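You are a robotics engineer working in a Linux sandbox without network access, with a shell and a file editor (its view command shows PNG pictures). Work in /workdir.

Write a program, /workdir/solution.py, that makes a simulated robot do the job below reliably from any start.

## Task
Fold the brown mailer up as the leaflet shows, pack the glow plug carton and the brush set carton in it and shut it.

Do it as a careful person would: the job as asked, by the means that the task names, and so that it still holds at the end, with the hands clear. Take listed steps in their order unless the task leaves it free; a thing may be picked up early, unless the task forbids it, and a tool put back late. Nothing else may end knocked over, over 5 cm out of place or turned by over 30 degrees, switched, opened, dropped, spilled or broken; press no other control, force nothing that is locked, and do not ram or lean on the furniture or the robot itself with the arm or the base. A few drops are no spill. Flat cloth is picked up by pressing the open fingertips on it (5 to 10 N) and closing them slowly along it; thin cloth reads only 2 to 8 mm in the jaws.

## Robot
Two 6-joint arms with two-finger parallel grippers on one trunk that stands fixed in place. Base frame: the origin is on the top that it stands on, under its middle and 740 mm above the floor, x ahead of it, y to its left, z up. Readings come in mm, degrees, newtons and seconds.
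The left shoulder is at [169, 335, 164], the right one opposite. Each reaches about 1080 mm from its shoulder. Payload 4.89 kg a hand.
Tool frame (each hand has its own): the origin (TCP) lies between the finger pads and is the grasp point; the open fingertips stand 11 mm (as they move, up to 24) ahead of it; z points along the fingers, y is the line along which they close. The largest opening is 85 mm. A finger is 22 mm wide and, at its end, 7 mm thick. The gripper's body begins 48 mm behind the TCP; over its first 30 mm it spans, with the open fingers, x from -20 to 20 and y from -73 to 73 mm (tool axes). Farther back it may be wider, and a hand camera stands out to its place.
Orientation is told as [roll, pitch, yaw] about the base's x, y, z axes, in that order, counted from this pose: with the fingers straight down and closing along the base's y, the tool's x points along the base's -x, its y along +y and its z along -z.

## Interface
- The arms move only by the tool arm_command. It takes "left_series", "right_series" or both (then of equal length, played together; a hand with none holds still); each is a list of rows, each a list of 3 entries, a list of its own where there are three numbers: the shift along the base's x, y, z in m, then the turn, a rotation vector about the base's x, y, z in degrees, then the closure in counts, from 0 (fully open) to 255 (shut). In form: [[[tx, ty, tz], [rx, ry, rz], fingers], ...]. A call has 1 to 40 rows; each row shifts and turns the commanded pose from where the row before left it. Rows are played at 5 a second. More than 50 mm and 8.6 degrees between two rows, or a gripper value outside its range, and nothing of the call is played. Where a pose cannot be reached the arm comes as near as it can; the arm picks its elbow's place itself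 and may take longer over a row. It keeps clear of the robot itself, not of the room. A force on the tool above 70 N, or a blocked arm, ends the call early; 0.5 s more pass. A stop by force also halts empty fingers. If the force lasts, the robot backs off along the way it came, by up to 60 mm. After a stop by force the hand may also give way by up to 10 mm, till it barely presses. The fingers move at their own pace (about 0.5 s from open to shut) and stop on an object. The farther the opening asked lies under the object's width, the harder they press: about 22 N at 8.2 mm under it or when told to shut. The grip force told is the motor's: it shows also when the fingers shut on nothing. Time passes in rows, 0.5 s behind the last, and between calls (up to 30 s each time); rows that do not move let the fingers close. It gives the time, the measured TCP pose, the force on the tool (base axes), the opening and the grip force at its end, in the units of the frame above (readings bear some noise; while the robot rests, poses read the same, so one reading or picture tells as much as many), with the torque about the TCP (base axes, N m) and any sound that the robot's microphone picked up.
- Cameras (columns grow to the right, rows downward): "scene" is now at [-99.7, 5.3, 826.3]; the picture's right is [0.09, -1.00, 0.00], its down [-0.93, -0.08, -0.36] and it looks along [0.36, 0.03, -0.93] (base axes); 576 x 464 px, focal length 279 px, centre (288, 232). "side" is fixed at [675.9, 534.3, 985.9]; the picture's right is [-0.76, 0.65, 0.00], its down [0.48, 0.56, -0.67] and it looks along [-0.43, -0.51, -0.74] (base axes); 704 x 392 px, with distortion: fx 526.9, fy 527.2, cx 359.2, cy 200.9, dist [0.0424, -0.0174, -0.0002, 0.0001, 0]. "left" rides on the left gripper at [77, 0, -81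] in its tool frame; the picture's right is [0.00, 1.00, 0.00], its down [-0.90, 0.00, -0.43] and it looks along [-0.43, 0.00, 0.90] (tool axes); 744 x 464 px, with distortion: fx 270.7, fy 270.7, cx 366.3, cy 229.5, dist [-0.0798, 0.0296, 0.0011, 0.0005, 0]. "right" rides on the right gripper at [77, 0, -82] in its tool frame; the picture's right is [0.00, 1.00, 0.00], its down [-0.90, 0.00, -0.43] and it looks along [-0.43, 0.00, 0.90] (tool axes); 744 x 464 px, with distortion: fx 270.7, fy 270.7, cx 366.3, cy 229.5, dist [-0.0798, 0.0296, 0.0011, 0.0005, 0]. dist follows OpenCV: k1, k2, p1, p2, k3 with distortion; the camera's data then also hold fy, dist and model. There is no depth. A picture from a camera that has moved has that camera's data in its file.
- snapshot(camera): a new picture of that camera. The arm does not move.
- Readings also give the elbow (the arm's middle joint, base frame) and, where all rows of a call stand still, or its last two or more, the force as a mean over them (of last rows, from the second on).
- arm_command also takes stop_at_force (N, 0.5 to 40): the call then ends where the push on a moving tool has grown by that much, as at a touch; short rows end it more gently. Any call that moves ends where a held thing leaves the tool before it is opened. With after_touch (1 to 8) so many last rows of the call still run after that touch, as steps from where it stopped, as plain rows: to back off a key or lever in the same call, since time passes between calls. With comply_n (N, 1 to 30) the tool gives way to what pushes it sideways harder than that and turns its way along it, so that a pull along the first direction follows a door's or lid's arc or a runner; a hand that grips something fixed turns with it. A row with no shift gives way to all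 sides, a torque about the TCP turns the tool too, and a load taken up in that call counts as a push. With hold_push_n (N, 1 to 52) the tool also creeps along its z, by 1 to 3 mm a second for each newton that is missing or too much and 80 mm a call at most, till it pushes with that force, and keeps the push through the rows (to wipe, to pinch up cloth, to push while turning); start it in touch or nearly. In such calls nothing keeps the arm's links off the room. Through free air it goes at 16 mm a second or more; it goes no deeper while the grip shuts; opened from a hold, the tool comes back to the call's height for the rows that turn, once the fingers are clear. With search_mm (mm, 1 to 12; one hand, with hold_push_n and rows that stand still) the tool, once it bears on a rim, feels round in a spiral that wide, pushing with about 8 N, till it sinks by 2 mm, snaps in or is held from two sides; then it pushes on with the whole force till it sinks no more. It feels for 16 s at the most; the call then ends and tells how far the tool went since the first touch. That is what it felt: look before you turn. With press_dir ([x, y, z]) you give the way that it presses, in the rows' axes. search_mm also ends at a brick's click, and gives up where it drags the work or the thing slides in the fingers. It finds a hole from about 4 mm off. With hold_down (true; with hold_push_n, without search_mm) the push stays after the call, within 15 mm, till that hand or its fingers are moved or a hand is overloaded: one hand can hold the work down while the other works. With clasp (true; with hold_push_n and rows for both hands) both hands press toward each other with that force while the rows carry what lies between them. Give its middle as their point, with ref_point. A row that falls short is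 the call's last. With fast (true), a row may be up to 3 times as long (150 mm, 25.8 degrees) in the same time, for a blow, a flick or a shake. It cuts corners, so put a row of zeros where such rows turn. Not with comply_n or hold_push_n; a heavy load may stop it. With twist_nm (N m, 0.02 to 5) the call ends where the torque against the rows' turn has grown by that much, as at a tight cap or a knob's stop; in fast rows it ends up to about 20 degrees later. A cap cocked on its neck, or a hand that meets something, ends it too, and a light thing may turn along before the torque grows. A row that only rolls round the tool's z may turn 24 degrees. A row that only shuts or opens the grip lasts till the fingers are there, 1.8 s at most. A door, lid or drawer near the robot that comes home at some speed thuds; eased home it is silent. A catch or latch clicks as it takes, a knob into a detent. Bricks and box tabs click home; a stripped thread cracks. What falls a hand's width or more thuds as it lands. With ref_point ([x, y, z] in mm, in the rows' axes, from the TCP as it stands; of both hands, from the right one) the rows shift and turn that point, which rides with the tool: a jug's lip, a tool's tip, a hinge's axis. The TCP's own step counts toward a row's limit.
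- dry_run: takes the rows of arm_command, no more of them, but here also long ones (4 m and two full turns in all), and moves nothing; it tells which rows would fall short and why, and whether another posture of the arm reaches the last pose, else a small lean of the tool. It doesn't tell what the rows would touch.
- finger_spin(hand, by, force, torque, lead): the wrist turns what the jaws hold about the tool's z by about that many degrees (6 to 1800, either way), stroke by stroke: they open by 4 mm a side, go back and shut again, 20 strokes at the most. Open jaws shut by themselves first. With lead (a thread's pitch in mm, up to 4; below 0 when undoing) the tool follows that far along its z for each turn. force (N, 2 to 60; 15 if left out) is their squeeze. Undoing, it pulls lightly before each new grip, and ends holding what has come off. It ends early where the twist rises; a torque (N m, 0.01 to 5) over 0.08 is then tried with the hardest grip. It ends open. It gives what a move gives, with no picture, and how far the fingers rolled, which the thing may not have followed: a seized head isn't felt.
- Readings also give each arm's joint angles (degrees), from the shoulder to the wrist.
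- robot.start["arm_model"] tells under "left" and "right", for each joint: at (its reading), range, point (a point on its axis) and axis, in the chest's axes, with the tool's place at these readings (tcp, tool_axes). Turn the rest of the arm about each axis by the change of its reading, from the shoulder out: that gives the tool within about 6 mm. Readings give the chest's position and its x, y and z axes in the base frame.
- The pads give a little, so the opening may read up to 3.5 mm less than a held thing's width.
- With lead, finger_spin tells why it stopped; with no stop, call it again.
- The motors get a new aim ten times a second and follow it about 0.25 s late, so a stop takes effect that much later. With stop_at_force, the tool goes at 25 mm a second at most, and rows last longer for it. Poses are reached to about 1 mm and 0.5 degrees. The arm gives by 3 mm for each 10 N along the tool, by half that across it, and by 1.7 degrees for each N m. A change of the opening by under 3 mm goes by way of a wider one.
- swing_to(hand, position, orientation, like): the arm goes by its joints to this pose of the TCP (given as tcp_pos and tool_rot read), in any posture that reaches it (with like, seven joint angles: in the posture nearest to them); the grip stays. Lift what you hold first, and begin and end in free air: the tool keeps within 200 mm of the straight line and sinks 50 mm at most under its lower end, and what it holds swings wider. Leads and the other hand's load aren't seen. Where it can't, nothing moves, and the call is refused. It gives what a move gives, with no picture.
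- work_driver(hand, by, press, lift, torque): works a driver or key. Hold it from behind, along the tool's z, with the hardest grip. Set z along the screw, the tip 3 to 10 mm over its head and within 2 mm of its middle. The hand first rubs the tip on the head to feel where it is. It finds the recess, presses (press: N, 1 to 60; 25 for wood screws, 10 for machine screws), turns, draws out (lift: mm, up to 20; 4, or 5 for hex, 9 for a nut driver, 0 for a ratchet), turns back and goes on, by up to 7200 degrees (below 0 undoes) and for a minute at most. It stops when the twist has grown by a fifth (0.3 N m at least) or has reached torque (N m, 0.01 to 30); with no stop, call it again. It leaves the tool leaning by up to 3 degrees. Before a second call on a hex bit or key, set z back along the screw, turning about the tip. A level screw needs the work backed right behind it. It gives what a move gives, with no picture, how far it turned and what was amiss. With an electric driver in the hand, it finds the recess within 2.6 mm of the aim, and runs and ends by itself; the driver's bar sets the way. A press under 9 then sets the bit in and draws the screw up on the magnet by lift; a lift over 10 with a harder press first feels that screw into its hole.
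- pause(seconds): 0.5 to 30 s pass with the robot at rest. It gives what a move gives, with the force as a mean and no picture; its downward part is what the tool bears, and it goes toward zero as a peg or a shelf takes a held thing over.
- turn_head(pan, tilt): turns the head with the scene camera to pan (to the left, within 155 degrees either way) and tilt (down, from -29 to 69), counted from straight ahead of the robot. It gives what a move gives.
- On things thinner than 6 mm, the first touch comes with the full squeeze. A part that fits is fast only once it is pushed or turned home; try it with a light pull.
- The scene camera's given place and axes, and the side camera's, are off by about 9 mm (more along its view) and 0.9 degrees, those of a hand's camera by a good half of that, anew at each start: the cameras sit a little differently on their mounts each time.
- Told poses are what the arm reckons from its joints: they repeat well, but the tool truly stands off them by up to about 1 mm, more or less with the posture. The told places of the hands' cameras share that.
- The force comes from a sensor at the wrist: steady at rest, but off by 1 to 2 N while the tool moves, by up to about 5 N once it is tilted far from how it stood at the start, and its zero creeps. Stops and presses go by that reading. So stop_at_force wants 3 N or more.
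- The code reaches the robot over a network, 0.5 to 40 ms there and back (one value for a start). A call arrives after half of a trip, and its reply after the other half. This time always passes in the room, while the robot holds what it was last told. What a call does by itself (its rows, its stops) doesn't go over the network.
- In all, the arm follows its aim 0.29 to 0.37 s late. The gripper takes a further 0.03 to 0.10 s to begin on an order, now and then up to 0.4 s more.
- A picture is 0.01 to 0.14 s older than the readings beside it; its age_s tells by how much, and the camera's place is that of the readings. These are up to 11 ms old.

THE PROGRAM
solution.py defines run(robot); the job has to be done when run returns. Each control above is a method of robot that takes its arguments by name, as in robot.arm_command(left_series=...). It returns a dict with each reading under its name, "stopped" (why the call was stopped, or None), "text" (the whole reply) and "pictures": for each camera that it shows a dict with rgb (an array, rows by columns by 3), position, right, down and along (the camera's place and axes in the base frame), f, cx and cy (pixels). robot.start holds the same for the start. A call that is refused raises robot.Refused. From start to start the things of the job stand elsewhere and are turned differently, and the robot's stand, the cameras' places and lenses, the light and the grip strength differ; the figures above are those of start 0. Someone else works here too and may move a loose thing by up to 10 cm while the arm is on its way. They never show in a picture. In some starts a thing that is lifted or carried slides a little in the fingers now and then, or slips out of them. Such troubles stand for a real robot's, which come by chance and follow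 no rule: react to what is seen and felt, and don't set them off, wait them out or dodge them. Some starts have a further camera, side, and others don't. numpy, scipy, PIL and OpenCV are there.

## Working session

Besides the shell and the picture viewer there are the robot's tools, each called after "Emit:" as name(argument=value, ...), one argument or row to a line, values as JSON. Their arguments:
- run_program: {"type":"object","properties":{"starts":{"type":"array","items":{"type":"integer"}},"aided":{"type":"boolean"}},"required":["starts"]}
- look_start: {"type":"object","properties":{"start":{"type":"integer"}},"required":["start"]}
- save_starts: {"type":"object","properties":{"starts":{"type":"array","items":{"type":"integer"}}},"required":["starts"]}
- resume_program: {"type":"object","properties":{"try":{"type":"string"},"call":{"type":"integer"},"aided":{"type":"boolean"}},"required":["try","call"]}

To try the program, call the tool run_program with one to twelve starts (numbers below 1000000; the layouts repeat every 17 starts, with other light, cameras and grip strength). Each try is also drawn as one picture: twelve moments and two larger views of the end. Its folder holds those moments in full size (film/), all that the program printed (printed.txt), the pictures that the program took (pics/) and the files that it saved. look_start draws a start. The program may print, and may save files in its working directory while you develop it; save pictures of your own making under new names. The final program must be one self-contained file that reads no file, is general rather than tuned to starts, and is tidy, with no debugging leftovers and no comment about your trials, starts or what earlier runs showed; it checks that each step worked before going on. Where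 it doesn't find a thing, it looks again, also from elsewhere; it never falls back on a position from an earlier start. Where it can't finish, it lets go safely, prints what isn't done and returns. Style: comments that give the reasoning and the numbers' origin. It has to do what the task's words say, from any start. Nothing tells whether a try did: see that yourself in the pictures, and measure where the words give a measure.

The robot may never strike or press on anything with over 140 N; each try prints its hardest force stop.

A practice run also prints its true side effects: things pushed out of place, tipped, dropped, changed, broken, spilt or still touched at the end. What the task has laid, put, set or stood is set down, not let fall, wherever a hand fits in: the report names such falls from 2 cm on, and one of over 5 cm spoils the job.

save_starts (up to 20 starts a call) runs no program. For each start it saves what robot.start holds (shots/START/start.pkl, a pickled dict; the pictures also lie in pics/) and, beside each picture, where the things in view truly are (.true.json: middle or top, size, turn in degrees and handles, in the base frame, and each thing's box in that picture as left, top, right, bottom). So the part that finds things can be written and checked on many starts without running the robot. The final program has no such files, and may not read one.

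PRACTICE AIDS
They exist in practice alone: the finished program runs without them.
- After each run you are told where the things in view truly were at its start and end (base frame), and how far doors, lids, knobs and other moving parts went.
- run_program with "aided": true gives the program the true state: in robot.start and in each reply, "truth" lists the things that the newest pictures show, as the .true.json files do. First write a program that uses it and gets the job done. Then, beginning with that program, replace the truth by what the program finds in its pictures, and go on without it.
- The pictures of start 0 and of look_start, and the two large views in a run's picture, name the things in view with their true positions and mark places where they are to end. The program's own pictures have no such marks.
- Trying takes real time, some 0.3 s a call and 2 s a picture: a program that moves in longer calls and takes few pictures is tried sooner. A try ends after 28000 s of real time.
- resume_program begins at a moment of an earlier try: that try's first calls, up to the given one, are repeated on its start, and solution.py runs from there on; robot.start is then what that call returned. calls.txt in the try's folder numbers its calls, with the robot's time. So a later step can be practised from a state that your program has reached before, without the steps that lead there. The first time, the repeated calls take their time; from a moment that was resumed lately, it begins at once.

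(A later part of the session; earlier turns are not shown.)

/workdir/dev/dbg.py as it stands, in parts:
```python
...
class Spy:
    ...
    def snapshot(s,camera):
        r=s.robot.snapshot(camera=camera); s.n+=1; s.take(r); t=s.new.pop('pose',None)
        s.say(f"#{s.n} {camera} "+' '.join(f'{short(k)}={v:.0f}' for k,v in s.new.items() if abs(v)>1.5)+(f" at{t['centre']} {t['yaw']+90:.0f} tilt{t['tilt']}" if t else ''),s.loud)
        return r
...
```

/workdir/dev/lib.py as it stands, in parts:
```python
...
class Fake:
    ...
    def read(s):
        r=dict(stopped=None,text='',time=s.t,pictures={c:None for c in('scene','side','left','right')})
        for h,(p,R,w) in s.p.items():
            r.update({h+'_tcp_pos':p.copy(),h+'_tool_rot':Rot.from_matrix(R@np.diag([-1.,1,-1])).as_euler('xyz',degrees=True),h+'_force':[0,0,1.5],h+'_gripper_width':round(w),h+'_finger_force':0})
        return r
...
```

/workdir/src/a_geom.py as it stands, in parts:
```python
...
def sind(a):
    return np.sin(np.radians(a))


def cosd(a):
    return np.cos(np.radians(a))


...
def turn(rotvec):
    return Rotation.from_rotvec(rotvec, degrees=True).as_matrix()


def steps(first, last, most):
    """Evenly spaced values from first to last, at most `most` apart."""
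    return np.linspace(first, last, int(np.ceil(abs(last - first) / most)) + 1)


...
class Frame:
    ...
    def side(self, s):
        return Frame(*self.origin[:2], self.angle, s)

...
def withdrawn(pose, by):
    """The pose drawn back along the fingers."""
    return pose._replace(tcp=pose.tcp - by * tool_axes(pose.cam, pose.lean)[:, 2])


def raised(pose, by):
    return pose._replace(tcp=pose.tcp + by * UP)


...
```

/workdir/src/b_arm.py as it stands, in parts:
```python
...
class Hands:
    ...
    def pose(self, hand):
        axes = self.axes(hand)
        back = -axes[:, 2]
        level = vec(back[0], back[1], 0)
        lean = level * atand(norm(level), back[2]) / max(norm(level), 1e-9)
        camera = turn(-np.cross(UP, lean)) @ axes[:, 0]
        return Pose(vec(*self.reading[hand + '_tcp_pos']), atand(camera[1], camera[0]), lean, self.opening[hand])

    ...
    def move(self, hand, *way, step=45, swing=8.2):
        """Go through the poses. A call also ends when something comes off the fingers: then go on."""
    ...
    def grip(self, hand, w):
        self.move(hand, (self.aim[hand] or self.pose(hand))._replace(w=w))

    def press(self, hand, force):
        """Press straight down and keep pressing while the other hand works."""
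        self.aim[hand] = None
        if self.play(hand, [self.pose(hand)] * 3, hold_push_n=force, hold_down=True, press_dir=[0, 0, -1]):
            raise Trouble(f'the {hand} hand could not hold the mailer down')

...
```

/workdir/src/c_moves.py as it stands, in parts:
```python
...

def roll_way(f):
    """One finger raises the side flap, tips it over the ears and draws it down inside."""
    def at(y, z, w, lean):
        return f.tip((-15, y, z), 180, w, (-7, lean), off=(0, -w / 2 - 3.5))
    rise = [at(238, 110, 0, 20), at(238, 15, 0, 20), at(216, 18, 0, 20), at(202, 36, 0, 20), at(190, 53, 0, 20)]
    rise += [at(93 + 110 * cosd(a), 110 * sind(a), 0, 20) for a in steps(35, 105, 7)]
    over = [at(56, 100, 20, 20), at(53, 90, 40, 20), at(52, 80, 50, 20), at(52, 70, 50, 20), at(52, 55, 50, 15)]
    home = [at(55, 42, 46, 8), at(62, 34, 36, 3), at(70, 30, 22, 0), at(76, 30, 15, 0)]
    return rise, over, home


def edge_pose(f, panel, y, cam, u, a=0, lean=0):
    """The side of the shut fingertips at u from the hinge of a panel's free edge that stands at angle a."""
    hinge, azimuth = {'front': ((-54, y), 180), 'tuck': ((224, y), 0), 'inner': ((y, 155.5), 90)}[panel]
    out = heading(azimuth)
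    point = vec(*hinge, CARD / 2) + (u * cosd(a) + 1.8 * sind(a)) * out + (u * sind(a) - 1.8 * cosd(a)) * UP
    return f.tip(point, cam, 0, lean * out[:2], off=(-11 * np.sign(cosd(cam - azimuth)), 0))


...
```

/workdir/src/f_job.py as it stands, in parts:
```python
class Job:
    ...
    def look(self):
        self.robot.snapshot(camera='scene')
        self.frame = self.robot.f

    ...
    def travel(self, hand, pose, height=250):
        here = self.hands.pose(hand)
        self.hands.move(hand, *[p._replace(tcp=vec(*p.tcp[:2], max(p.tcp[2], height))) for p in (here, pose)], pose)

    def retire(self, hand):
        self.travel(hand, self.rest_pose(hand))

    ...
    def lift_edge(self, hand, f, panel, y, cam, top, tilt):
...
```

```bash
cd /workdir; cat > dev/m.py <<'E'
"""montage of pictures: m.py out crop(x0,y0,x1,y1) scale cols files..."""
import sys,numpy as np
from PIL import Image,ImageDraw
crop=tuple(map(int,sys.argv[1].split(','))); sc=float(sys.argv[2]); cols=int(sys.argv[3]); ims=[]
for f in sys.argv[4:]:
    im=Image.open(f).convert('RGB').crop(crop); im=im.resize((int(im.width*sc),int(im.height*sc)),Image.LANCZOS); ImageDraw.Draw(im).text((3,3),f.split('/')[-1],fill=(255,255,0)); ims.append(np.array(im))
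while len(ims)%cols: ims.append(ims[0]*0)
Image.fromarray(np.vstack([np.hstack(ims[i:i+cols]) for i in range(0,len(ims),cols)])).save('/workdir/pics/t.png')
E
ls runs/035_start12/pics/*png; python3 dev/m.py 200,60,560,330 1.3 3 $(ls runs/035_start12/pics/*side.png | tail -6); cut -c1-130 runs/035_start12/log.txt | sed -n '20,48p'
```

```text
runs/035_start12/pics/095_scene.png
runs/035_start12/pics/096_scene.png
runs/035_start12/pics/106_side.png
runs/035_start12/pics/108_side.png
runs/035_start12/pics/114_side.png
runs/035_start12/pics/117_side.png
runs/035_start12/pics/122_scene.png
runs/035_start12/pics/131_scene.png
runs/035_start12/pics/141_side.png
runs/035_start12/pics/143_side.png
runs/035_start12/pics/149_side.png
runs/035_start12/pics/151_side.png
runs/035_start12/pics/152_scene.png
#20 191s l5 tip[  1.5 200.   20.8] F[ 0.2 -0.4  0.1] w69.6 oF[ 0.1 -0.   0.6] el142 j7 -53 stopped in row 3 (left hand): the held 
#21 192s l5 tip[  3.5 199.5 199.1] F[ 0.   0.4 -0.7] w70.0 oF[-0.1  0.1  0.4] el125 j7 -53 
#22 195s l7 tip[ 52.5 386.6 256.7] F[-0.7 -0.3  0.6] w0.0 oF[-0.2 -0.1  0.4] el124 j7 -94 
#23 scene tuck=77 lid=2 be-=-9 fe-=-6 back=86 front=85 at[261.0, -89.0, 2.0] 2 tilt0
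#24 197s r9 tip[-54.7 -40.2 101.7] F[ 0.1 -0.   1.2] w40.0 oF[-0.  -0.1  0.1] el140 j7 -54 
#25 198s r2 tip[-53.6 -40.3  42. ] F[0.4 0.3 0.3] w40.0 oF[-0.2  0.   0.2] el146 j7 -54 
#26 200s r1 tip[-53.5 -40.3  40.3] F[0.3 0.4 0.8] w2.8 oF[-0.1  0.1  0. ] el146 j7 -54 
#27 202s r9 tip[-92.2  40.3  41.7] F[ 0.4 -0.3  0. ] w2.8 oF[-0.4  0.1  0.1] el138 j7 -2 
#28 204s r1 tip[-92.3  40.4  43.3] F[-0.2  0.   0. ] w40.0 oF[-0.3  0.1  0.2] el138 j7 -2 
#29 205s r2 tip[-92.3  40.1 103.2] F[ 0.1 -0.1  0. ] w40.0 oF[-0.3 -0.3  0.1] el133 j7 -2 
#30 208s r11 tip[  31.2 -212.   257.4] F[0.1 0.4 0.7] w0.0 oF[-0.4 -0.3  0.5] el124 j7 -93 
#31 scene tuck=78 lid=2 be-=-9 back=80 fe+=-6 at[235.0, -50.0, 2.0] -35 tilt0
#32 212s r18 tip[-44.7 -50.1 201.9] F[0.1 0.2 0.7] w0.0 oF[-0.2 -0.3  0.4] el124 j7 92 
#33 214s r6 tip[-21.4 -38.7   6.6] F[-0.   0.2  1.1] w0.0 oF[-0.2 -0.   0.3] el142 j7 88 
#34 215s r3 tip[-21.4 -38.5   4.5] F[ 1.1 -6.2 23.2] w0.0 oF[-0.4 -0.   0.2] el142 j7 88 
#35 219s l14 tip[ 72.3 195.9  76.3] F[0.8 0.4 1.3] w0.0 oF[ 1.3 -6.5 24.4] el134 j7 -34 
#36 220s l2 tip[ 92.  150.4  27.3] F[-0.3  0.6  1.7] w0.0 oF[ 1.1 -6.5 24.3] el135 j7 -24 
#37 224s l17 tip[27.  56.4 30.1] F[0.1 1.4 1.5] w0.0 oF[ 2.2 -6.5 24.4] el145 j7 -8 
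#38 pause {'seconds': 6}
#39 side be+=144 front=85 fe-=-6 back=81 fe+=-6 be-=-9 at[235.0, -51.0, 2.0] -36 tilt0
#40 233s l7 tip[ -1.1 157.8  79.3] F[ 0.1 -0.5  1. ] w0.0 oF[ 2.2 -5.9 23.7] el145 j7 -34 
#41 side front=85 fe-=-6 back=79 fe+=-6 be+=84 be-=-9 at[235.0, -51.0, 2.0] -36 tilt0
#42 236s l11 tip[-105.6  178.6   91.6] F[-0.3 -0.4  1.2] w0.0 oF[ 2.1 -5.6 23.8] el148 j7 -32 
#43 237s l2 tip[-95.3 150.   28.2] F[0. 0. 1.] w0.0 oF[ 2.  -5.2 23.8] el154 j7 -24 
#44 241s l17 tip[-26.1  58.1  28.8] F[0.7 0.7 0.9] w0.0 oF[ 3.  -5.1 23.7] el143 j7 -1 
#45 pause {'seconds': 6}
#46 side fe+=152 front=78 be+=84 fe-=-6 back=79 be-=-9 at[236.0, -51.0, 2.0] -37 tilt0
#47 250s l7 tip[-37.1 139.1  91.8] F[ 0.3 -0.5  0.5] w0.0 oF[ 2.7 -4.6 23.6] el141 j7 -17 
#48 side front=78 fe-=-6 back=79 fe+=90 be-=-9 be+=84 at[236.0, -51.0, 2.0] -37 tilt0
```

View /workdir/pics/t.png

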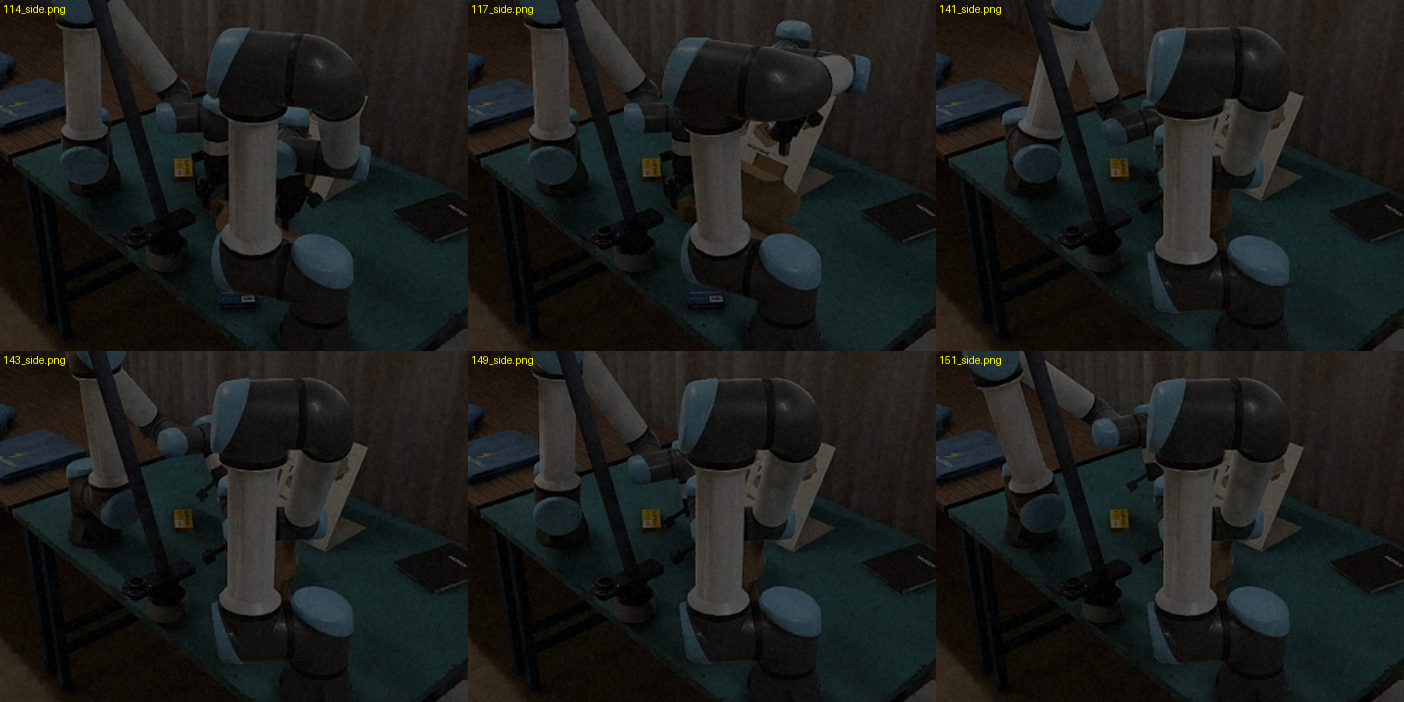

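```bash
cd /workdir; tail -2 runs/035_start12/calls.txt; cat > solution.py <<'E'
import sys; sys.path.insert(0,'/workdir/dev')
from dbg import *
def run(robot):
    robot=Spy(robot); j=Job(robot); j.look(); H=j.hands; f=j.frame; robot.show=True
    j.lift_edge('left',f,'inner',-5,90,80,15); j.look(); f=j.frame
    rise,over,home=roll_way(f)
    H.move('left',raised(H.pose('left'),50),raised(rise[0],30),rise[1])
    H.move('left',*rise[2:],step=15); j.look()
    H.move('left',*over[:3],step=10); j.look()
    H.move('left',*over[3:],step=10); j.look()
    H.move('left',*home[:2],step=6); j.look()
    H.move('left',*home[2:],step=6); j.look()
    H.move('left',*[f.tip((-15,87.3,29),180,0,(-7,0))]*3); j.look()
    H.grip('left',25); H.move('left',withdrawn(H.pose('left'),100)); j.look()
E
```

```text
120 249.5 s snapshot
121 249.5 s snapshot
```

Emit:
resume_program(
  try="035_start12",
  call=121,
  aided=true,
)

```text
start 12: the program crashed; ended at 277 s after 19 calls; force stops 1, the hardest at 70 N; side effects: post box is still touched; post box left side is still touched; post box left inner is still touched; picture: runs/036_start12/film.png
truly, at the start (base frame, mm): brown mailer middle [168.0, 50.0, 2.0], turned -101.0 degrees; glow plug carton middle [295.0, 311.0, 9.0], turned -126.0 degrees; brown mailer inside top [172.0, 50.0, 3.0], turned -101.0 degrees; brush set carton middle [22.0, -226.0, 10.0], turned -38.0 degrees; leaflet middle [571.0, 148.0, 133.0], turned -87.0 degrees; pen pot middle [710.0, 500.0, 49.0], turned -90.0 degrees; brown mailer tuck flap middle [416.0, 2.0, 2.0], turned to -0.0 degrees (shut 90.0, open 0.0); brown mailer lid middle [337.0, 18.0, 2.0], turned to -0.0 degrees (shut 90.0, open 0.0); brown mailer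 right lid wing middle [317.0, -84.0, 2.0], turned to 0.0 degrees (shut 90.0, open 0.0); brown mailer left lid wing middle [356.0, 119.0, 2.0], turned to 0.0 degrees (shut 90.0, open 0.0); brown mailer left inner wall middle [206.0, 241.0, 2.0], turned to 0.0 degrees (shut 90.0, open 0.0); notebook middle [660.0, -320.0, 7.0], turned -102.0 degrees
truly, at the end (base frame, mm): brown mailer middle [236.0, -51.0, 5.0], turned -127.0 degrees; glow plug carton middle [295.0, 311.0, 9.0], turned -126.0 degrees; brown mailer inside top [240.0, -53.0, 6.0], turned -127.0 degrees; brush set carton middle [22.0, -226.0, 10.0], turned -38.0 degrees; brown mailer left wall top middle [288.0, 18.0, 76.0], turned to 34.8 degrees (shut 90.0, open 0.0); brown mailer left inner wall middle [281.0, 9.0, 48.0], turned to 126.2 degrees (shut 90.0, open 0.0); brown mailer left front ear middle [259.0, 40.0, 43.0], turned to 89.9 degrees (shut 90.0, open 0.0); brown mailer left outer wall middle [290.0, 21.0, 41.0], turned to 90.4 degrees (shut 90.0, open 0.0); brown mailer front wall middle [188.0, -16.0, 36.0], turned to 79.8 degrees (shut 90.0, open 0.0); brown mailer left back ear middle [317.0, -3.0, 43.0], turned to 89.9 degrees (shut 90.0, open 0.0); brown mailer right front ear middle [119.0, -103.0, 31.0], turned to -6.0 degrees (shut 90.0, open 0.0); brown mailer right outer wall middle [162.0, -150.0, 2.0], turned to 2.1 degrees (shut 90.0, open 0.0); brown mailer back wall middle [283.0, -87.0, 37.0], turned to 79.9 degrees (shut 90.0, open 0.0); brown mailer left lid wing middle [354.0, -15.0, 124.0], turned to 0.8 degrees (shut 90.0, open 0.0); brown mailer right back ear middle [220.0, -178.0, 31.0], turned to -9.2 degrees (shut 90.0, open 0.0); brown mailer right wall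 top middle [141.0, -178.0, 2.0], turned to -0.0 degrees (shut 90.0, open 0.0)
truly, parts that move: brown mailer tuck flap turns from 90 (shut) to 0 (open) degrees: -0 at the start, -0 to 77.7 on the way, 77.6 at the end; brown mailer lid turns from 90 (shut) to 0 (open) degrees: -0 at the start, -0 to 2.5 on the way, 1.3 at the end; brown mailer right lid wing turns from 90 (shut) to 0 (open) degrees: 0 at the start, 0 to 0.2 on the way, 0.2 at the end; brown mailer left lid wing turns from 90 (shut) to 0 (open) degrees: 0 at the start, 0 to 0.8 on the way, 0.8 at the end; brown mailer left inner wall turns from 90 (shut) to 0 (open) degrees: 0 at the start, 0 to 126.2 on the way, 126.2 at the end; brown mailer front wall turns from 90 (shut) to 0 (open) degrees: 73.7 at the start, 73.7 to 144.9 on the way, 79.8 at the end; brown mailer right front ear turns from 90 (shut) to 0 (open) degrees: -1.6 at the start, -18.7 to -1.6 on the way, -6 at the end; brown mailer right outer wall turns from 90 (shut) to 0 (open) degrees: 0 at the start, 0 to 2.1 on the way, 2.1 at the end
F[ 1.9 -3.9 23.6] el128 j7 -105 
#3 255s l2 tip[ -5.2 244.8  12.5] F[ 0.1 -0.3  0.9] w0.0 oF[ 2.  -4.4 23.1] el134 j7 -105 
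#4 257s l3 tip[ -5.1 245.1   0.5] F[-1.4 -0.5  5.3] w0.0 oF[ 2.1 -4.  25.9] el135 j7 -105 
#5 258s l3 tip[ -4.8 236.3   0.8] F[0.3 9.4 2.4] w0.0 oF[ 2.2 -3.7 25.7] el135 j7 -104 
#6 259s l1 tip[ -4.8 236.3   0.9] F[ 0.2 13.8  3. ] w0.0 oF[ 1.9 -3.5 25.9] el135 j7 -104 
#7 262s l13 tip[ -4.6 182.7  59.7] F[-0.3  2.   0.9] w0.0 oF[ 1.5 -4.6 26.2] el131 j7 -106 
#8 264s l2 tip[ -5.1 184.4  91.5] F[-0.2  0.4 -0.3] w0.0 oF[ 2.  -4.6 26. ] el129 j7 -107 
#9 scene front=78 fe-=-6 back=79 i+=28 be-=-9 fe+=90 be+=84 at[236.0, -52.0, 2.0] -37 tilt0
#10 268s l17 tip[-15.2 241.4  13.7] F[ 0.3 -0.5  1.4] w0.0 oF[ 1.6 -4.3 26.5] el140 j7 -30 
#11 272s l17 tip[-15.3  68.3 105.1] F[0.9 0.6 1.4] w0.0 oF[ 1.5 -4.3 26.3] el133 j7 -2 
#12 scene i+=51 front=78 t+=9 fe-=-6 fe+=90 back=79 o+=81 be+=87 be-=-9 tuck=78 at[236.0, -51.0, 2.0] -37 tilt0
#13 274s l5 tip[-14.1  78.6  70.4] F[-0.2 -0.5  2.5] w50.4 oF[ 1.5 -4.3 26.3] el136 j7 -4 
#14 scene i+=81 t+=12 front=78 fe+=90 o+=82 be+=87 fe-=-6 back=79 be-=-9 at[236.0, -51.0, 2.0] -37 tilt0
#15 275s l3 tip[-13.7  78.6  50.4] F[-0.2 -1.5  7.1] w51.2 oF[ 1.3 -4.1 26.2] el137 j7 -1 
#16 scene t+=10 i+=108 fe+=93 o+=85 front=78 be+=88 fe-=-6 back=79 be-=-9 at[236.0, -51.0, 2.0] -37 tilt0
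#17 276s l3 tip[-13.9  76.   50.1] F[ -8.7 -16.6  42.8] w44.0 oF[ 1.5 -3.8 25.7] el134 j7 5 
#18 scene t+=3 i+=119 fe+=94 o+=87 front=79 be+=89 fe-=-6 back=79 be-=-9 at[236.0, -51.0, 2.0] -37 tilt0
#19 277s l2 tip[-14.1  80.8  41.4] F[ 0.1  6.5 -0.7] w19.2 oF[-0.1 -4.1  7.7] el134 j7 6 stopped in row 2 (right hand): the force on the tool passed its limit at 70 N (the readings are from after the stop); the commanded pose is now the measured one
Traceback (most recent call last):
  File "solution.py", line 12, in run
    H.move('left',*home[2:],step=6); j.look()
    ~~~~~~^^^^^^^^^^^^^^^^^^^^^^^^^
  File "/workdir/src/b_arm.py", line 134, in move
    raise Trouble(f'the {hand} arm was stopped: {self.reading["stopped"]}')
dbg.Trouble: the left arm was stopped: stopped in row 2 (right hand): the force on the tool passed its limit at 70 N (the readings are from after the stop); the commanded pose is now the measured one
```

```bash
cd /workdir; python3 - <<'E'
p='src/c_moves.py'; s=open(p).read()
a=s.index('def roll_way'); b=s.index('def edge_pose')
s=s[:a]+'''def clamp_pose(f, z=CARD, w=0, tilt=0):
    """Pinching the front wall down at its foot; tilt rocks the mailer about its far side."""
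    arm = vec(0, 40.5, z)
    return f.tip(vec(-54, -90.5, 0) + turn(vec(tilt, 0, 0)) @ arm, -90, w, (0, -tilt))


def roll_way(f):
    """One finger raises the side flap, tips it over the ears and draws it down inside."""
    def at(y, z, w=0, lean=20):
        return f.tip((-20, y, z), 180, w, (-6, lean), off=(0, -w / 2 - 7))

    def under(a, r, w):
        return at(90.5 + r * cosd(a) + 1.5 * sind(a), 1.5 + r * sind(a) - 1.5 * cosd(a), w)

    def over(a):
        return at(90.5 - 35 * sind(a) + 1.5 * cosd(a), 66.5 + 35 * cosd(a) + 1.5 * sind(a), 50)
    enter = [at(245, 110), at(245, 13), at(217, 13)]
    rise = [at(90.5 + 136 * cosd(a) - 7.5, 136 * sind(a) - 20, 0 if a < 35 else 50) for a in steps(16, 65, 7)]
    rise += [under(72, 108, 50), under(80, 103, 50), under(88, 100, 50)]
    tip = [over(a) for a in steps(10, 90, 10)]
    home = [at(52, 55, 50, 17), at(53, 42, 46, 10), at(59, 34, 36, 5), at(67, 30, 22, 2), at(73, 30, 15, 0)]
    return enter, rise, tip, home


'''+s[b:]
open(p,'w').write(s)
E
cat > solution.py <<'E'
import sys; sys.path.insert(0,'/workdir/dev')
from dbg import *
def run(robot):
    robot=Spy(robot); j=Job(robot); j.look(); H=j.hands; f=j.frame
    j.retire('left')
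    H.move('right',withdrawn(H.pose('right'),150))
    H.move('right',f.tip((-60,-50,150),-90,44),f.tip((-60,-50,10),-90,44),clamp_pose(f,8,30),clamp_pose(f,8,0),clamp_pose(f,8,0))
    j.look(); robot.show=True
    enter,rise,tip,home=roll_way(f)
    H.move('right',clamp_pose(f,8,0,8),swing=3)
    j.travel('left',enter[0]); H.move('left',*enter[1:],step=20); j.look()
    H.move('right',clamp_pose(f,6),swing=3); H.press('right',25); j.look()
    H.move('left',*rise,step=15); j.look()
    H.move('left',*tip[:4],step=10); j.look()
    H.move('left',*tip[4:],step=10); j.look()
    H.move('left',*home[:2],step=6); j.look()
    H.move('left',*home[2:],step=6); j.look()
    H.move('left',*[f.tip((-20,87.3,29),180,0,(-6,0))]*3); j.look()
    H.grip('left',25); H.move('left',withdrawn(H.pose('left'),100)); j.look()
E
```

```text
(no output)
```

Emit:
resume_program(
  try="035_start12",
  call=121,
  aided=true,
)

```text
start 12: the program ran to its end; ended at 283 s after 27 calls; force stops 0; side effects: post box front is still touched; picture: runs/037_start12/film.png
truly, at the start (base frame, mm): brown mailer middle [168.0, 50.0, 2.0], turned -101.0 degrees; glow plug carton middle [295.0, 311.0, 9.0], turned -126.0 degrees; brown mailer inside top [172.0, 50.0, 3.0], turned -101.0 degrees; brush set carton middle [22.0, -226.0, 10.0], turned -38.0 degrees; leaflet middle [571.0, 148.0, 133.0], turned -87.0 degrees; pen pot middle [710.0, 500.0, 49.0], turned -90.0 degrees; brown mailer tuck flap middle [416.0, 2.0, 2.0], turned to -0.0 degrees (shut 90.0, open 0.0); brown mailer lid middle [337.0, 18.0, 2.0], turned to -0.0 degrees (shut 90.0, open 0.0); brown mailer right lid wing middle [317.0, -84.0, 2.0], turned to 0.0 degrees (shut 90.0, open 0.0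); brown mailer left lid wing middle [356.0, 119.0, 2.0], turned to 0.0 degrees (shut 90.0, open 0.0); brown mailer left inner wall middle [206.0, 241.0, 2.0], turned to 0.0 degrees (shut 90.0, open 0.0); notebook middle [660.0, -320.0, 7.0], turned -102.0 degrees
truly, at the end (base frame, mm): brown mailer middle [237.0, -50.0, 2.0], turned -127.0 degrees; glow plug carton middle [295.0, 311.0, 9.0], turned -126.0 degrees; brown mailer inside top [240.0, -52.0, 3.0], turned -127.0 degrees; brush set carton middle [22.0, -226.0, 10.0], turned -38.0 degrees; brown mailer front wall middle [194.0, -17.0, 34.0], turned to 90.1 degrees (shut 90.0, open 0.0); brown mailer right front ear middle [125.0, -104.0, 33.0], turned to -6.9 degrees (shut 90.0, open 0.0); brown mailer left inner wall middle [301.0, 35.0, 75.0], turned to 62.5 degrees (shut 90.0, open 0.0); brown mailer right outer wall middle [163.0, -148.0, 2.0], turned to 0.8 degrees (shut 90.0, open 0.0); brown mailer left wall top middle [317.0, 56.0, 55.0], turned to 35.2 degrees (shut 90.0, open 0.0); brown mailer left lid wing middle [358.0, -11.0, 117.0], turned to 0.8 degrees (shut 90.0, open 0.0); brown mailer left front ear middle [266.0, 38.0, 33.0], turned to 89.5 degrees (shut 90.0, open 0.0); brown mailer back wall middle [285.0, -86.0, 34.0], turned to 79.6 degrees (shut 90.0, open 0.0); brown mailer right wall top middle [141.0, -177.0, 3.0], turned to 1.2 degrees (shut 90.0, open 0.0); brown mailer tuck flap middle [281.0, -83.0, 179.0], turned to 77.6 degrees (shut 90.0, open 0.0); brown mailer right back ear middle [221.0, -176.0, 32.0], turned to -8.7 degrees (shut 90.0, open 0.0); brown mailer left outer wall middle [305.0, 39.0, 27.0], turned to 50.6 degrees (shut 90.0, open 0.0)
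truly, parts that move: brown mailer tuck flap turns from 90 (shut) to 0 (open) degrees: -0 at the start, -0 to 77.6 on the way, 77.6 at the end; brown mailer lid turns from 90 (shut) to 0 (open) degrees: -0 at the start, -0 to 1.3 on the way, 1.2 at the end; brown mailer right lid wing turns from 90 (shut) to 0 (open) degrees: 0 at the start, 0 to 0.2 on the way, 0.2 at the end; brown mailer left lid wing turns from 90 (shut) to 0 (open) degrees: 0 at the start, 0 to 0.8 on the way, 0.8 at the end; brown mailer left inner wall turns from 90 (shut) to 0 (open) degrees: 0 at the start, 0 to 118 on the way, 62.5 at the end; brown mailer front wall turns from 90 (shut) to 0 (open) degrees: 78 at the start, 78 to 90.4 on the way, 90.1 at the end; brown mailer right front ear turns from 90 (shut) to 0 (open) degrees: -6.1 at the start, -7.4 to -6.1 on the way, -6.9 at the end; brown mailer right outer wall turns from 90 (shut) to 0 (open) degrees: 0.1 at the start, 0.1 to 6.2 on the way, 0.8 at the end
#1 scene front=78 fe-=-6 back=79 fe+=90 be-=-9 be+=84 at[236.0, -51.0, 2.0] -37 tilt0
#5 scene front=90 fe-=-6 back=78 be-=-9 fe+=90 be+=84 at[236.0, -52.0, 2.0] -37 tilt0
#6 261s r3 tip[-54.9 -50.5  14.5] F[0.6 0.7 1.2] w2.8 oF[-0.4 -0.2  0.4] el146 j7 1 
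#7 264s l11 tip[-20.6 252.9 107.7] F[0.4 0.6 1. ] w0.0 oF[0.7 1.2 1. ] el133 j7 -32 
#8 266s l7 tip[-19.7 226.4  10.9] F[0.7 4.3 1. ] w0.0 oF[ 0.4 -2.6  0.7] el141 j7 -28 
#9 scene front=90 fe-=-7 o-=6 back=78 be-=-9 fe+=90 at[234.0, -53.0, 15.0] -37 tilt7
#10 267s r3 tip[-53.5 -46.5   7.2] F[ 0.6 -3.6  6.7] w2.8 oF[0.3 1.3 0. ] el141 j7 0 
#11 268s r3 tip[-53.7 -46.4   7. ] F[ 2.4 -8.5 24.9] w2.8 oF[0.1 1.8 0.3] el141 j7 0 
#12 scene i+=6 front=90 fe-=-7 t+=7 o+=11 back=78 be-=-9 fe+=90 be+=84 at[236.0, -51.0, 2.0] -37 tilt0
#13 273s l19 tip[-19.4 125.4  90.4] F[0.5 1.8 1.2] w50.0 oF[ 0.5 -5.9 24.2] el136 j7 -12 
#14 scene i+=5 front=90 t+=10 fe-=-7 o+=84 fe+=90 be+=88 back=78 be-=-9 at[237.0, -51.0, 2.0] -37 tilt0
#15 274s l4 tip[-20.1  98.   84.1] F[1.  2.1 3.4] w50.4 oF[ 0.1 -6.4 24.2] el136 j7 -7 
#16 scene t+=28 i+=13 front=90 fe-=-7 fe+=90 o+=90 be+=90 back=78 be-=-9 at[237.0, -50.0, 2.0] -37 tilt0
#17 276s l5 tip[-19.4  83.4  58.8] F[1.3 1.1 5. ] w51.2 oF[ 0.3 -6.2 23.2] el138 j7 -5 
#18 scene t+=61 fe+=90 i+=40 o+=90 front=90 fe-=-7 be+=94 back=78 be-=-9 at[237.0, -50.0, 2.0] -37 tilt0
#19 278s l4 tip[-20.   80.2  37.6] F[ 1.2 -1.   3.2] w46.4 oF[ 0.6 -6.2 24.5] el136 j7 2 
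#20 scene t+=68 fe+=90 o+=90 i+=70 front=90 fe-=-7 be+=93 back=79 be-=-9 at[237.0, -50.0, 2.0] -37 tilt0
#21 279s l3 tip[-19.7  84.1  31.7] F[-0.1 -4.   4.1] w16.8 oF[ 0.8 -5.2 23.6] el134 j7 7 
#22 scene fe+=89 t+=65 i+=103 o+=89 front=90 fe-=-7 be+=89 back=79 be-=-9 at[237.0, -50.0, 2.0] -37 tilt0
#23 280s l3 tip[-19.7  87.   31.2] F[-1.5  4.9  6.1] w9.2 oF[ 0.7 -5.1 22.8] el134 j7 7 
#24 scene fe+=90 t+=62 i+=118 o+=90 front=90 fe-=-7 be+=90 back=79 be-=-9 at[237.0, -50.0, 2.0] -37 tilt0
#25 282s l1 tip[-19.7  86.9  32. ] F[-0.7 -0.9  1.2] w25.6 oF[ 0.5 -5.3 24.3] el134 j7 7 
#26 283s l3 tip[-30.2  86.2 131.5] F[-0.1 -0.5  0.1] w25.2 oF[-1.  -4.3 25.5] el128 j7 7 
#27 scene front=90 fe-=-7 i+=62 t+=35 fe+=90 back=80 tuck=78 be-=-9 o+=51 at[237.0, -50.0, 2.0] -37 tilt0
```

```bash
cd /workdir; cat > solution.py <<'E'
import sys; sys.path.insert(0,'/workdir/dev')
from dbg import *
def run(robot):
    robot=Spy(robot); j=Job(robot); j.look(); H=j.hands; f=j.frame; robot.show=True
    for z in (24,18,10):
        H.move('left',f.tip((-20,87.3,z),180,0,(-6,0)),step=3); j.look()
    H.grip('left',25); H.move('left',withdrawn(H.pose('left'),100)); j.look()
E
```

```text
(no output)
```

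Emit:
resume_program(
  try="037_start12",
  call=145,
  aided=true,
)

```text
start 12: the program ran to its end; ended at 287 s after 10 calls; force stops 0; side effects: post box front is still touched; picture: runs/038_start12/film.png
truly, at the start (base frame, mm): brown mailer middle [168.0, 50.0, 2.0], turned -101.0 degrees; glow plug carton middle [295.0, 311.0, 9.0], turned -126.0 degrees; brown mailer inside top [172.0, 50.0, 3.0], turned -101.0 degrees; brush set carton middle [22.0, -226.0, 10.0], turned -38.0 degrees; leaflet middle [571.0, 148.0, 133.0], turned -87.0 degrees; pen pot middle [710.0, 500.0, 49.0], turned -90.0 degrees; brown mailer tuck flap middle [416.0, 2.0, 2.0], turned to -0.0 degrees (shut 90.0, open 0.0); brown mailer lid middle [337.0, 18.0, 2.0], turned to -0.0 degrees (shut 90.0, open 0.0); brown mailer right lid wing middle [317.0, -84.0, 2.0], turned to 0.0 degrees (shut 90.0, open 0.0); brown mailer left lid wing middle [356.0, 119.0, 2.0], turned to 0.0 degrees (shut 90.0, open 0.0); brown mailer left inner wall middle [206.0, 241.0, 2.0], turned to 0.0 degrees (shut 90.0, open 0.0); notebook middle [660.0, -320.0, 7.0], turned -102.0 degrees
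truly, at the end (base frame, mm): brown mailer middle [237.0, -50.0, 2.0], turned -127.0 degrees; glow plug carton middle [295.0, 311.0, 9.0], turned -126.0 degrees; brown mailer inside top [240.0, -52.0, 3.0], turned -127.0 degrees; brush set carton middle [22.0, -226.0, 10.0], turned -38.0 degrees; brown mailer front wall middle [194.0, -17.0, 34.0], turned to 90.1 degrees (shut 90.0, open 0.0); brown mailer right front ear middle [125.0, -104.0, 33.0], turned to -6.9 degrees (shut 90.0, open 0.0); brown mailer left inner wall middle [299.0, 32.0, 73.0], turned to 68.0 degrees (shut 90.0, open 0.0); brown mailer left wall top middle [317.0, 55.0, 56.0], turned to 35.1 degrees (shut 90.0, open 0.0); brown mailer right outer wall middle [163.0, -148.0, 2.0], turned to 0.8 degrees (shut 90.0, open 0.0); brown mailer left front ear middle [266.0, 38.0, 33.0], turned to 89.5 degrees (shut 90.0, open 0.0); brown mailer left lid wing middle [357.0, -11.0, 118.0], turned to 0.8 degrees (shut 90.0, open 0.0); brown mailer left outer wall middle [304.0, 39.0, 27.0], turned to 51.3 degrees (shut 90.0, open 0.0); brown mailer left back ear middle [320.0, 0.0, 36.0], turned to 84.3 degrees (shut 90.0, open 0.0); brown mailer back wall middle [285.0, -86.0, 34.0], turned to 80.4 degrees (shut 90.0, open 0.0); brown mailer right wall top middle [141.0, -177.0, 3.0], turned to 1.1 degrees (shut 90.0, open 0.0); brown mailer right back ear middle [220.0, -176.0, 32.0], turned to -8.7 degrees (shut 90.0, open 0.0)
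truly, parts that move: brown mailer tuck flap turns from 90 (shut) to 0 (open) degrees: -0 at the start, -0 to 77.6 on the way, 77.6 at the end; brown mailer lid turns from 90 (shut) to 0 (open) degrees: -0 at the start, -0 to 1.3 on the way, 1.2 at the end; brown mailer right lid wing turns from 90 (shut) to 0 (open) degrees: 0 at the start, 0 to 0.2 on the way, 0.2 at the end; brown mailer left lid wing turns from 90 (shut) to 0 (open) degrees: 0 at the start, 0 to 0.8 on the way, 0.8 at the end; brown mailer left inner wall turns from 90 (shut) to 0 (open) degrees: 0 at the start, 0 to 119.8 on the way, 68 at the end; brown mailer front wall turns from 90 (shut) to 0 (open) degrees: 78 at the start, 78 to 90.4 on the way, 90.1 at the end; brown mailer right front ear turns from 90 (shut) to 0 (open) degrees: -6.1 at the start, -7.4 to -6.1 on the way, -6.9 at the end; brown mailer right outer wall turns from 90 (shut) to 0 (open) degrees: 0.1 at the start, 0.1 to 6.2 on the way, 0.8 at the end
#1 scene fe+=90 t+=62 i+=118 o+=90 front=90 fe-=-7 be+=90 back=79 be-=-9 at[237.0, -50.0, 2.0] -37 tilt0
#2 282s l3 tip[-19.7  87.   31. ] F[-5.7  5.9 25.5] w9.2 oF[ 0.1 -5.2 23.2] el134 j7 7 
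#3 scene fe+=90 t+=60 i+=120 o+=90 front=90 fe-=-7 be+=90 back=80 be-=-9 at[237.0, -50.0, 2.0] -37 tilt0
#4 283s l2 tip[-19.3  87.1  28.2] F[-3.7  5.1 32.6] w9.2 oF[ 0.4 -4.7 22.5] el134 j7 7 
#5 scene fe+=90 i+=119 t+=60 o+=90 front=90 be+=90 fe-=-7 back=80 be-=-9 at[237.0, -50.0, 2.0] -37 tilt0
#6 284s l3 tip[-18.2  87.   19.9] F[-2.6  4.7 32.6] w9.6 oF[ 0.6 -5.3 24. ] el135 j7 7 
#7 scene fe+=90 i+=118 o+=90 t+=61 front=90 be+=90 fe-=-7 back=80 be-=-9 at[237.0, -50.0, 2.0] -37 tilt0
#8 286s l1 tip[-20.6  84.7   8. ] F[-0.3 -1.7  0.6] w25.6 oF[ 0.5 -4.9 22.2] el136 j7 7 
#9 287s l3 tip[-32.   83.7 105.6] F[-0.3 -0.9 -0.3] w25.6 oF[-1.3 -5.  26.4] el130 j7 7 
#10 scene front=90 fe-=-7 i+=68 t+=35 fe+=90 o+=51 be+=84 back=80 be-=-9 at[237.0, -50.0, 2.0] -37 tilt0
```

```bash
cd /workdir; cat > solution.py <<'E'
import sys; sys.path.insert(0,'/workdir/dev')
from dbg import *
def run(robot):
    robot=Spy(robot); j=Job(robot); j.look(); H=j.hands; f=j.frame; robot.show=True
    robot.snapshot(camera='left'); robot.snapshot(camera='right')
    H.move('left',f.tip((-20,87.3,20),180,0,(-6,0)),step=3)
    H.grip('right',30); H.move('right',raised(H.pose('right'),80))
    H.move('right',f.tip((-100,-50,120),-90),f.tip((-125,20,80),-90),f.tip((-125,20,40),-90)); robot.snapshot(camera='right')
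    H.move('right',f.tip((-125,20,120),-90),f.tip((-25,-60,120),-90,80,(-10,-35)),f.tip((-20,-40,95),-90,80,(-10,-35))); robot.snapshot(camera='right')
E
```

```text
(no output)
```

Emit:
resume_program(
  try="038_start12",
  call=152,
  aided=true,
)

```text
start 12: the program ran to its end; ended at 290 s after 10 calls; force stops 0; side effects: post box left side is still touched; post box left inner is still touched; picture: runs/039_start12/film.png
truly, at the start (base frame, mm): brown mailer middle [168.0, 50.0, 2.0], turned -101.0 degrees; glow plug carton middle [295.0, 311.0, 9.0], turned -126.0 degrees; brown mailer inside top [172.0, 50.0, 3.0], turned -101.0 degrees; brush set carton middle [22.0, -226.0, 10.0], turned -38.0 degrees; leaflet middle [571.0, 148.0, 133.0], turned -87.0 degrees; pen pot middle [710.0, 500.0, 49.0], turned -90.0 degrees; brown mailer tuck flap middle [416.0, 2.0, 2.0], turned to -0.0 degrees (shut 90.0, open 0.0); brown mailer lid middle [337.0, 18.0, 2.0], turned to -0.0 degrees (shut 90.0, open 0.0); brown mailer right lid wing middle [317.0, -84.0, 2.0], turned to 0.0 degrees (shut 90.0, open 0.0); brown mailer left lid wing middle [356.0, 119.0, 2.0], turned to 0.0 degrees (shut 90.0, open 0.0); brown mailer left inner wall middle [206.0, 241.0, 2.0], turned to 0.0 degrees (shut 90.0, open 0.0); notebook middle [660.0, -320.0, 7.0], turned -102.0 degrees
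truly, at the end (base frame, mm): brown mailer middle [237.0, -50.0, 2.0], turned -127.0 degrees; glow plug carton middle [295.0, 311.0, 9.0], turned -126.0 degrees; brown mailer inside top [240.0, -53.0, 3.0], turned -127.0 degrees; brush set carton middle [22.0, -226.0, 10.0], turned -38.0 degrees; brown mailer left front ear middle [266.0, 38.0, 33.0], turned to 89.8 degrees (shut 90.0, open 0.0); brown mailer left inner wall middle [288.0, 17.0, 37.0], turned to 114.4 degrees (shut 90.0, open 0.0); brown mailer left outer wall middle [292.0, 22.0, 34.0], turned to 90.3 degrees (shut 90.0, open 0.0); brown mailer left wall top middle [290.0, 19.0, 68.0], turned to 65.4 degrees (shut 90.0, open 0.0); brown mailer left back ear middle [318.0, -2.0, 36.0], turned to 89.8 degrees (shut 90.0, open 0.0); brown mailer front wall middle [194.0, -18.0, 34.0], turned to 89.9 degrees (shut 90.0, open 0.0); brown mailer back wall middle [284.0, -86.0, 34.0], turned to 81.2 degrees (shut 90.0, open 0.0); brown mailer left lid wing middle [356.0, -10.0, 118.0], turned to 0.8 degrees (shut 90.0, open 0.0); brown mailer lid middle [294.0, -93.0, 118.0], turned to 1.2 degrees (shut 90.0, open 0.0); brown mailer right front ear middle [125.0, -105.0, 33.0], turned to -6.9 degrees (shut 90.0, open 0.0); brown mailer tuck flap middle [277.0, -81.0, 179.0], turned to 77.6 degrees (shut 90.0, open 0.0); brown mailer right back ear middle [220.0, -177.0, 32.0], turned to -8.7 degrees (shut 90.0, open 0.0)
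truly, parts that move: brown mailer tuck flap turns from 90 (shut) to 0 (open) degrees: -0 at the start, -0 to 77.6 on the way, 77.6 at the end; brown mailer lid turns from 90 (shut) to 0 (open) degrees: -0 at the start, -0 to 1.2 on the way, 1.2 at the end; brown mailer right lid wing turns from 90 (shut) to 0 (open) degrees: 0 at the start, 0 to 0.2 on the way, 0.2 at the end; brown mailer left lid wing turns from 90 (shut) to 0 (open) degrees: 0 at the start, 0 to 0.8 on the way, 0.8 at the end; brown mailer left inner wall turns from 90 (shut) to 0 (open) degrees: 0 at the start, 0 to 119.8 on the way, 114.4 at the end; brown mailer left front ear turns from 90 (shut) to 0 (open) degrees: 89.8 at the start, 89.8 to 89.9 on the way, 89.8 at the end; brown mailer left wall top turns from 90 (shut) to 0 (open) degrees: 61.7 at the start, 59.8 to 65.4 on the way, 65.4 at the end; brown mailer left outer wall turns from 90 (shut) to 0 (open) degrees: 90.3 at the start, 90.3 to 90.4 on the way, 90.3 at the end
#1 scene fe+=90 i+=118 o+=90 t+=61 front=90 fe-=-7 back=80 be-=-9 at[237.0, -50.0, 2.0] -37 tilt0
#2 left fe+=90 i+=118 o+=90 t+=61 front=90 fe-=-7 back=80 be-=-9 at[237.0, -50.0, 2.0] -37 tilt0
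#3 right fe+=90 i+=118 o+=90 t+=61 front=90 fe-=-7 back=80 be-=-9 at[237.0, -50.0, 2.0] -37 tilt0
#4 285s l1 tip[-18.1  87.   19.6] F[ 2.3  5.7 30.6] w9.2 oF[ 0.4 -4.6 21.5] el135 j7 7 
#5 286s r1 tip[-53.4 -49.8   1.6] F[ 1.6 -1.   9.2] w32.0 oF[ 2.6  5.6 30.3] el142 j7 1 
#6 288s r2 tip[-53.3 -50.5  72.3] F[0.2 0.  0.3] w30.0 oF[ 1.8  5.9 30.5] el137 j7 1 
#7 289s r5 tip[-123.9   14.4   84.1] F[0.1 0.6 0.4] w0.0 oF[ 2.2  4.4 30.3] el123 j7 9 right hand out of reach, approached as far as the arm can: row 4 (row 4: the arm would meet the other arm; short by 7.0 mm and 0.0 degrees)
#8 right fe+=90 i+=115 o+=90 t+=65 be+=90 front=90 back=81 fe-=-7 tuck=78 at[237.0, -50.0, 2.0] -37 tilt0
#9 290s r7 tip[-123.6   15.8   91.2] F[ 0.6 -0.2  0. ] w0.0 oF[ 2.3  5.  30. ] el122 j7 9 right hand out of reach, approached as far as the arm can: row 1 (row 1: the arm would meet the other arm; short by 29.0 mm and 0.0 degrees)
#10 right fe+=90 i+=114 o+=90 t+=65 be+=90 front=90 back=81 fe-=-7 tuck=78 be-=-9 at[237.0, -50.0, 2.0] -37 tilt0
```

```bash
cd /workdir; python3 dev/m.py 0,0,744,464 1.3 2 $(ls runs/039_start12/pics/*{left,right}.png | sort | tail -4)
```

```text
(no output)
```

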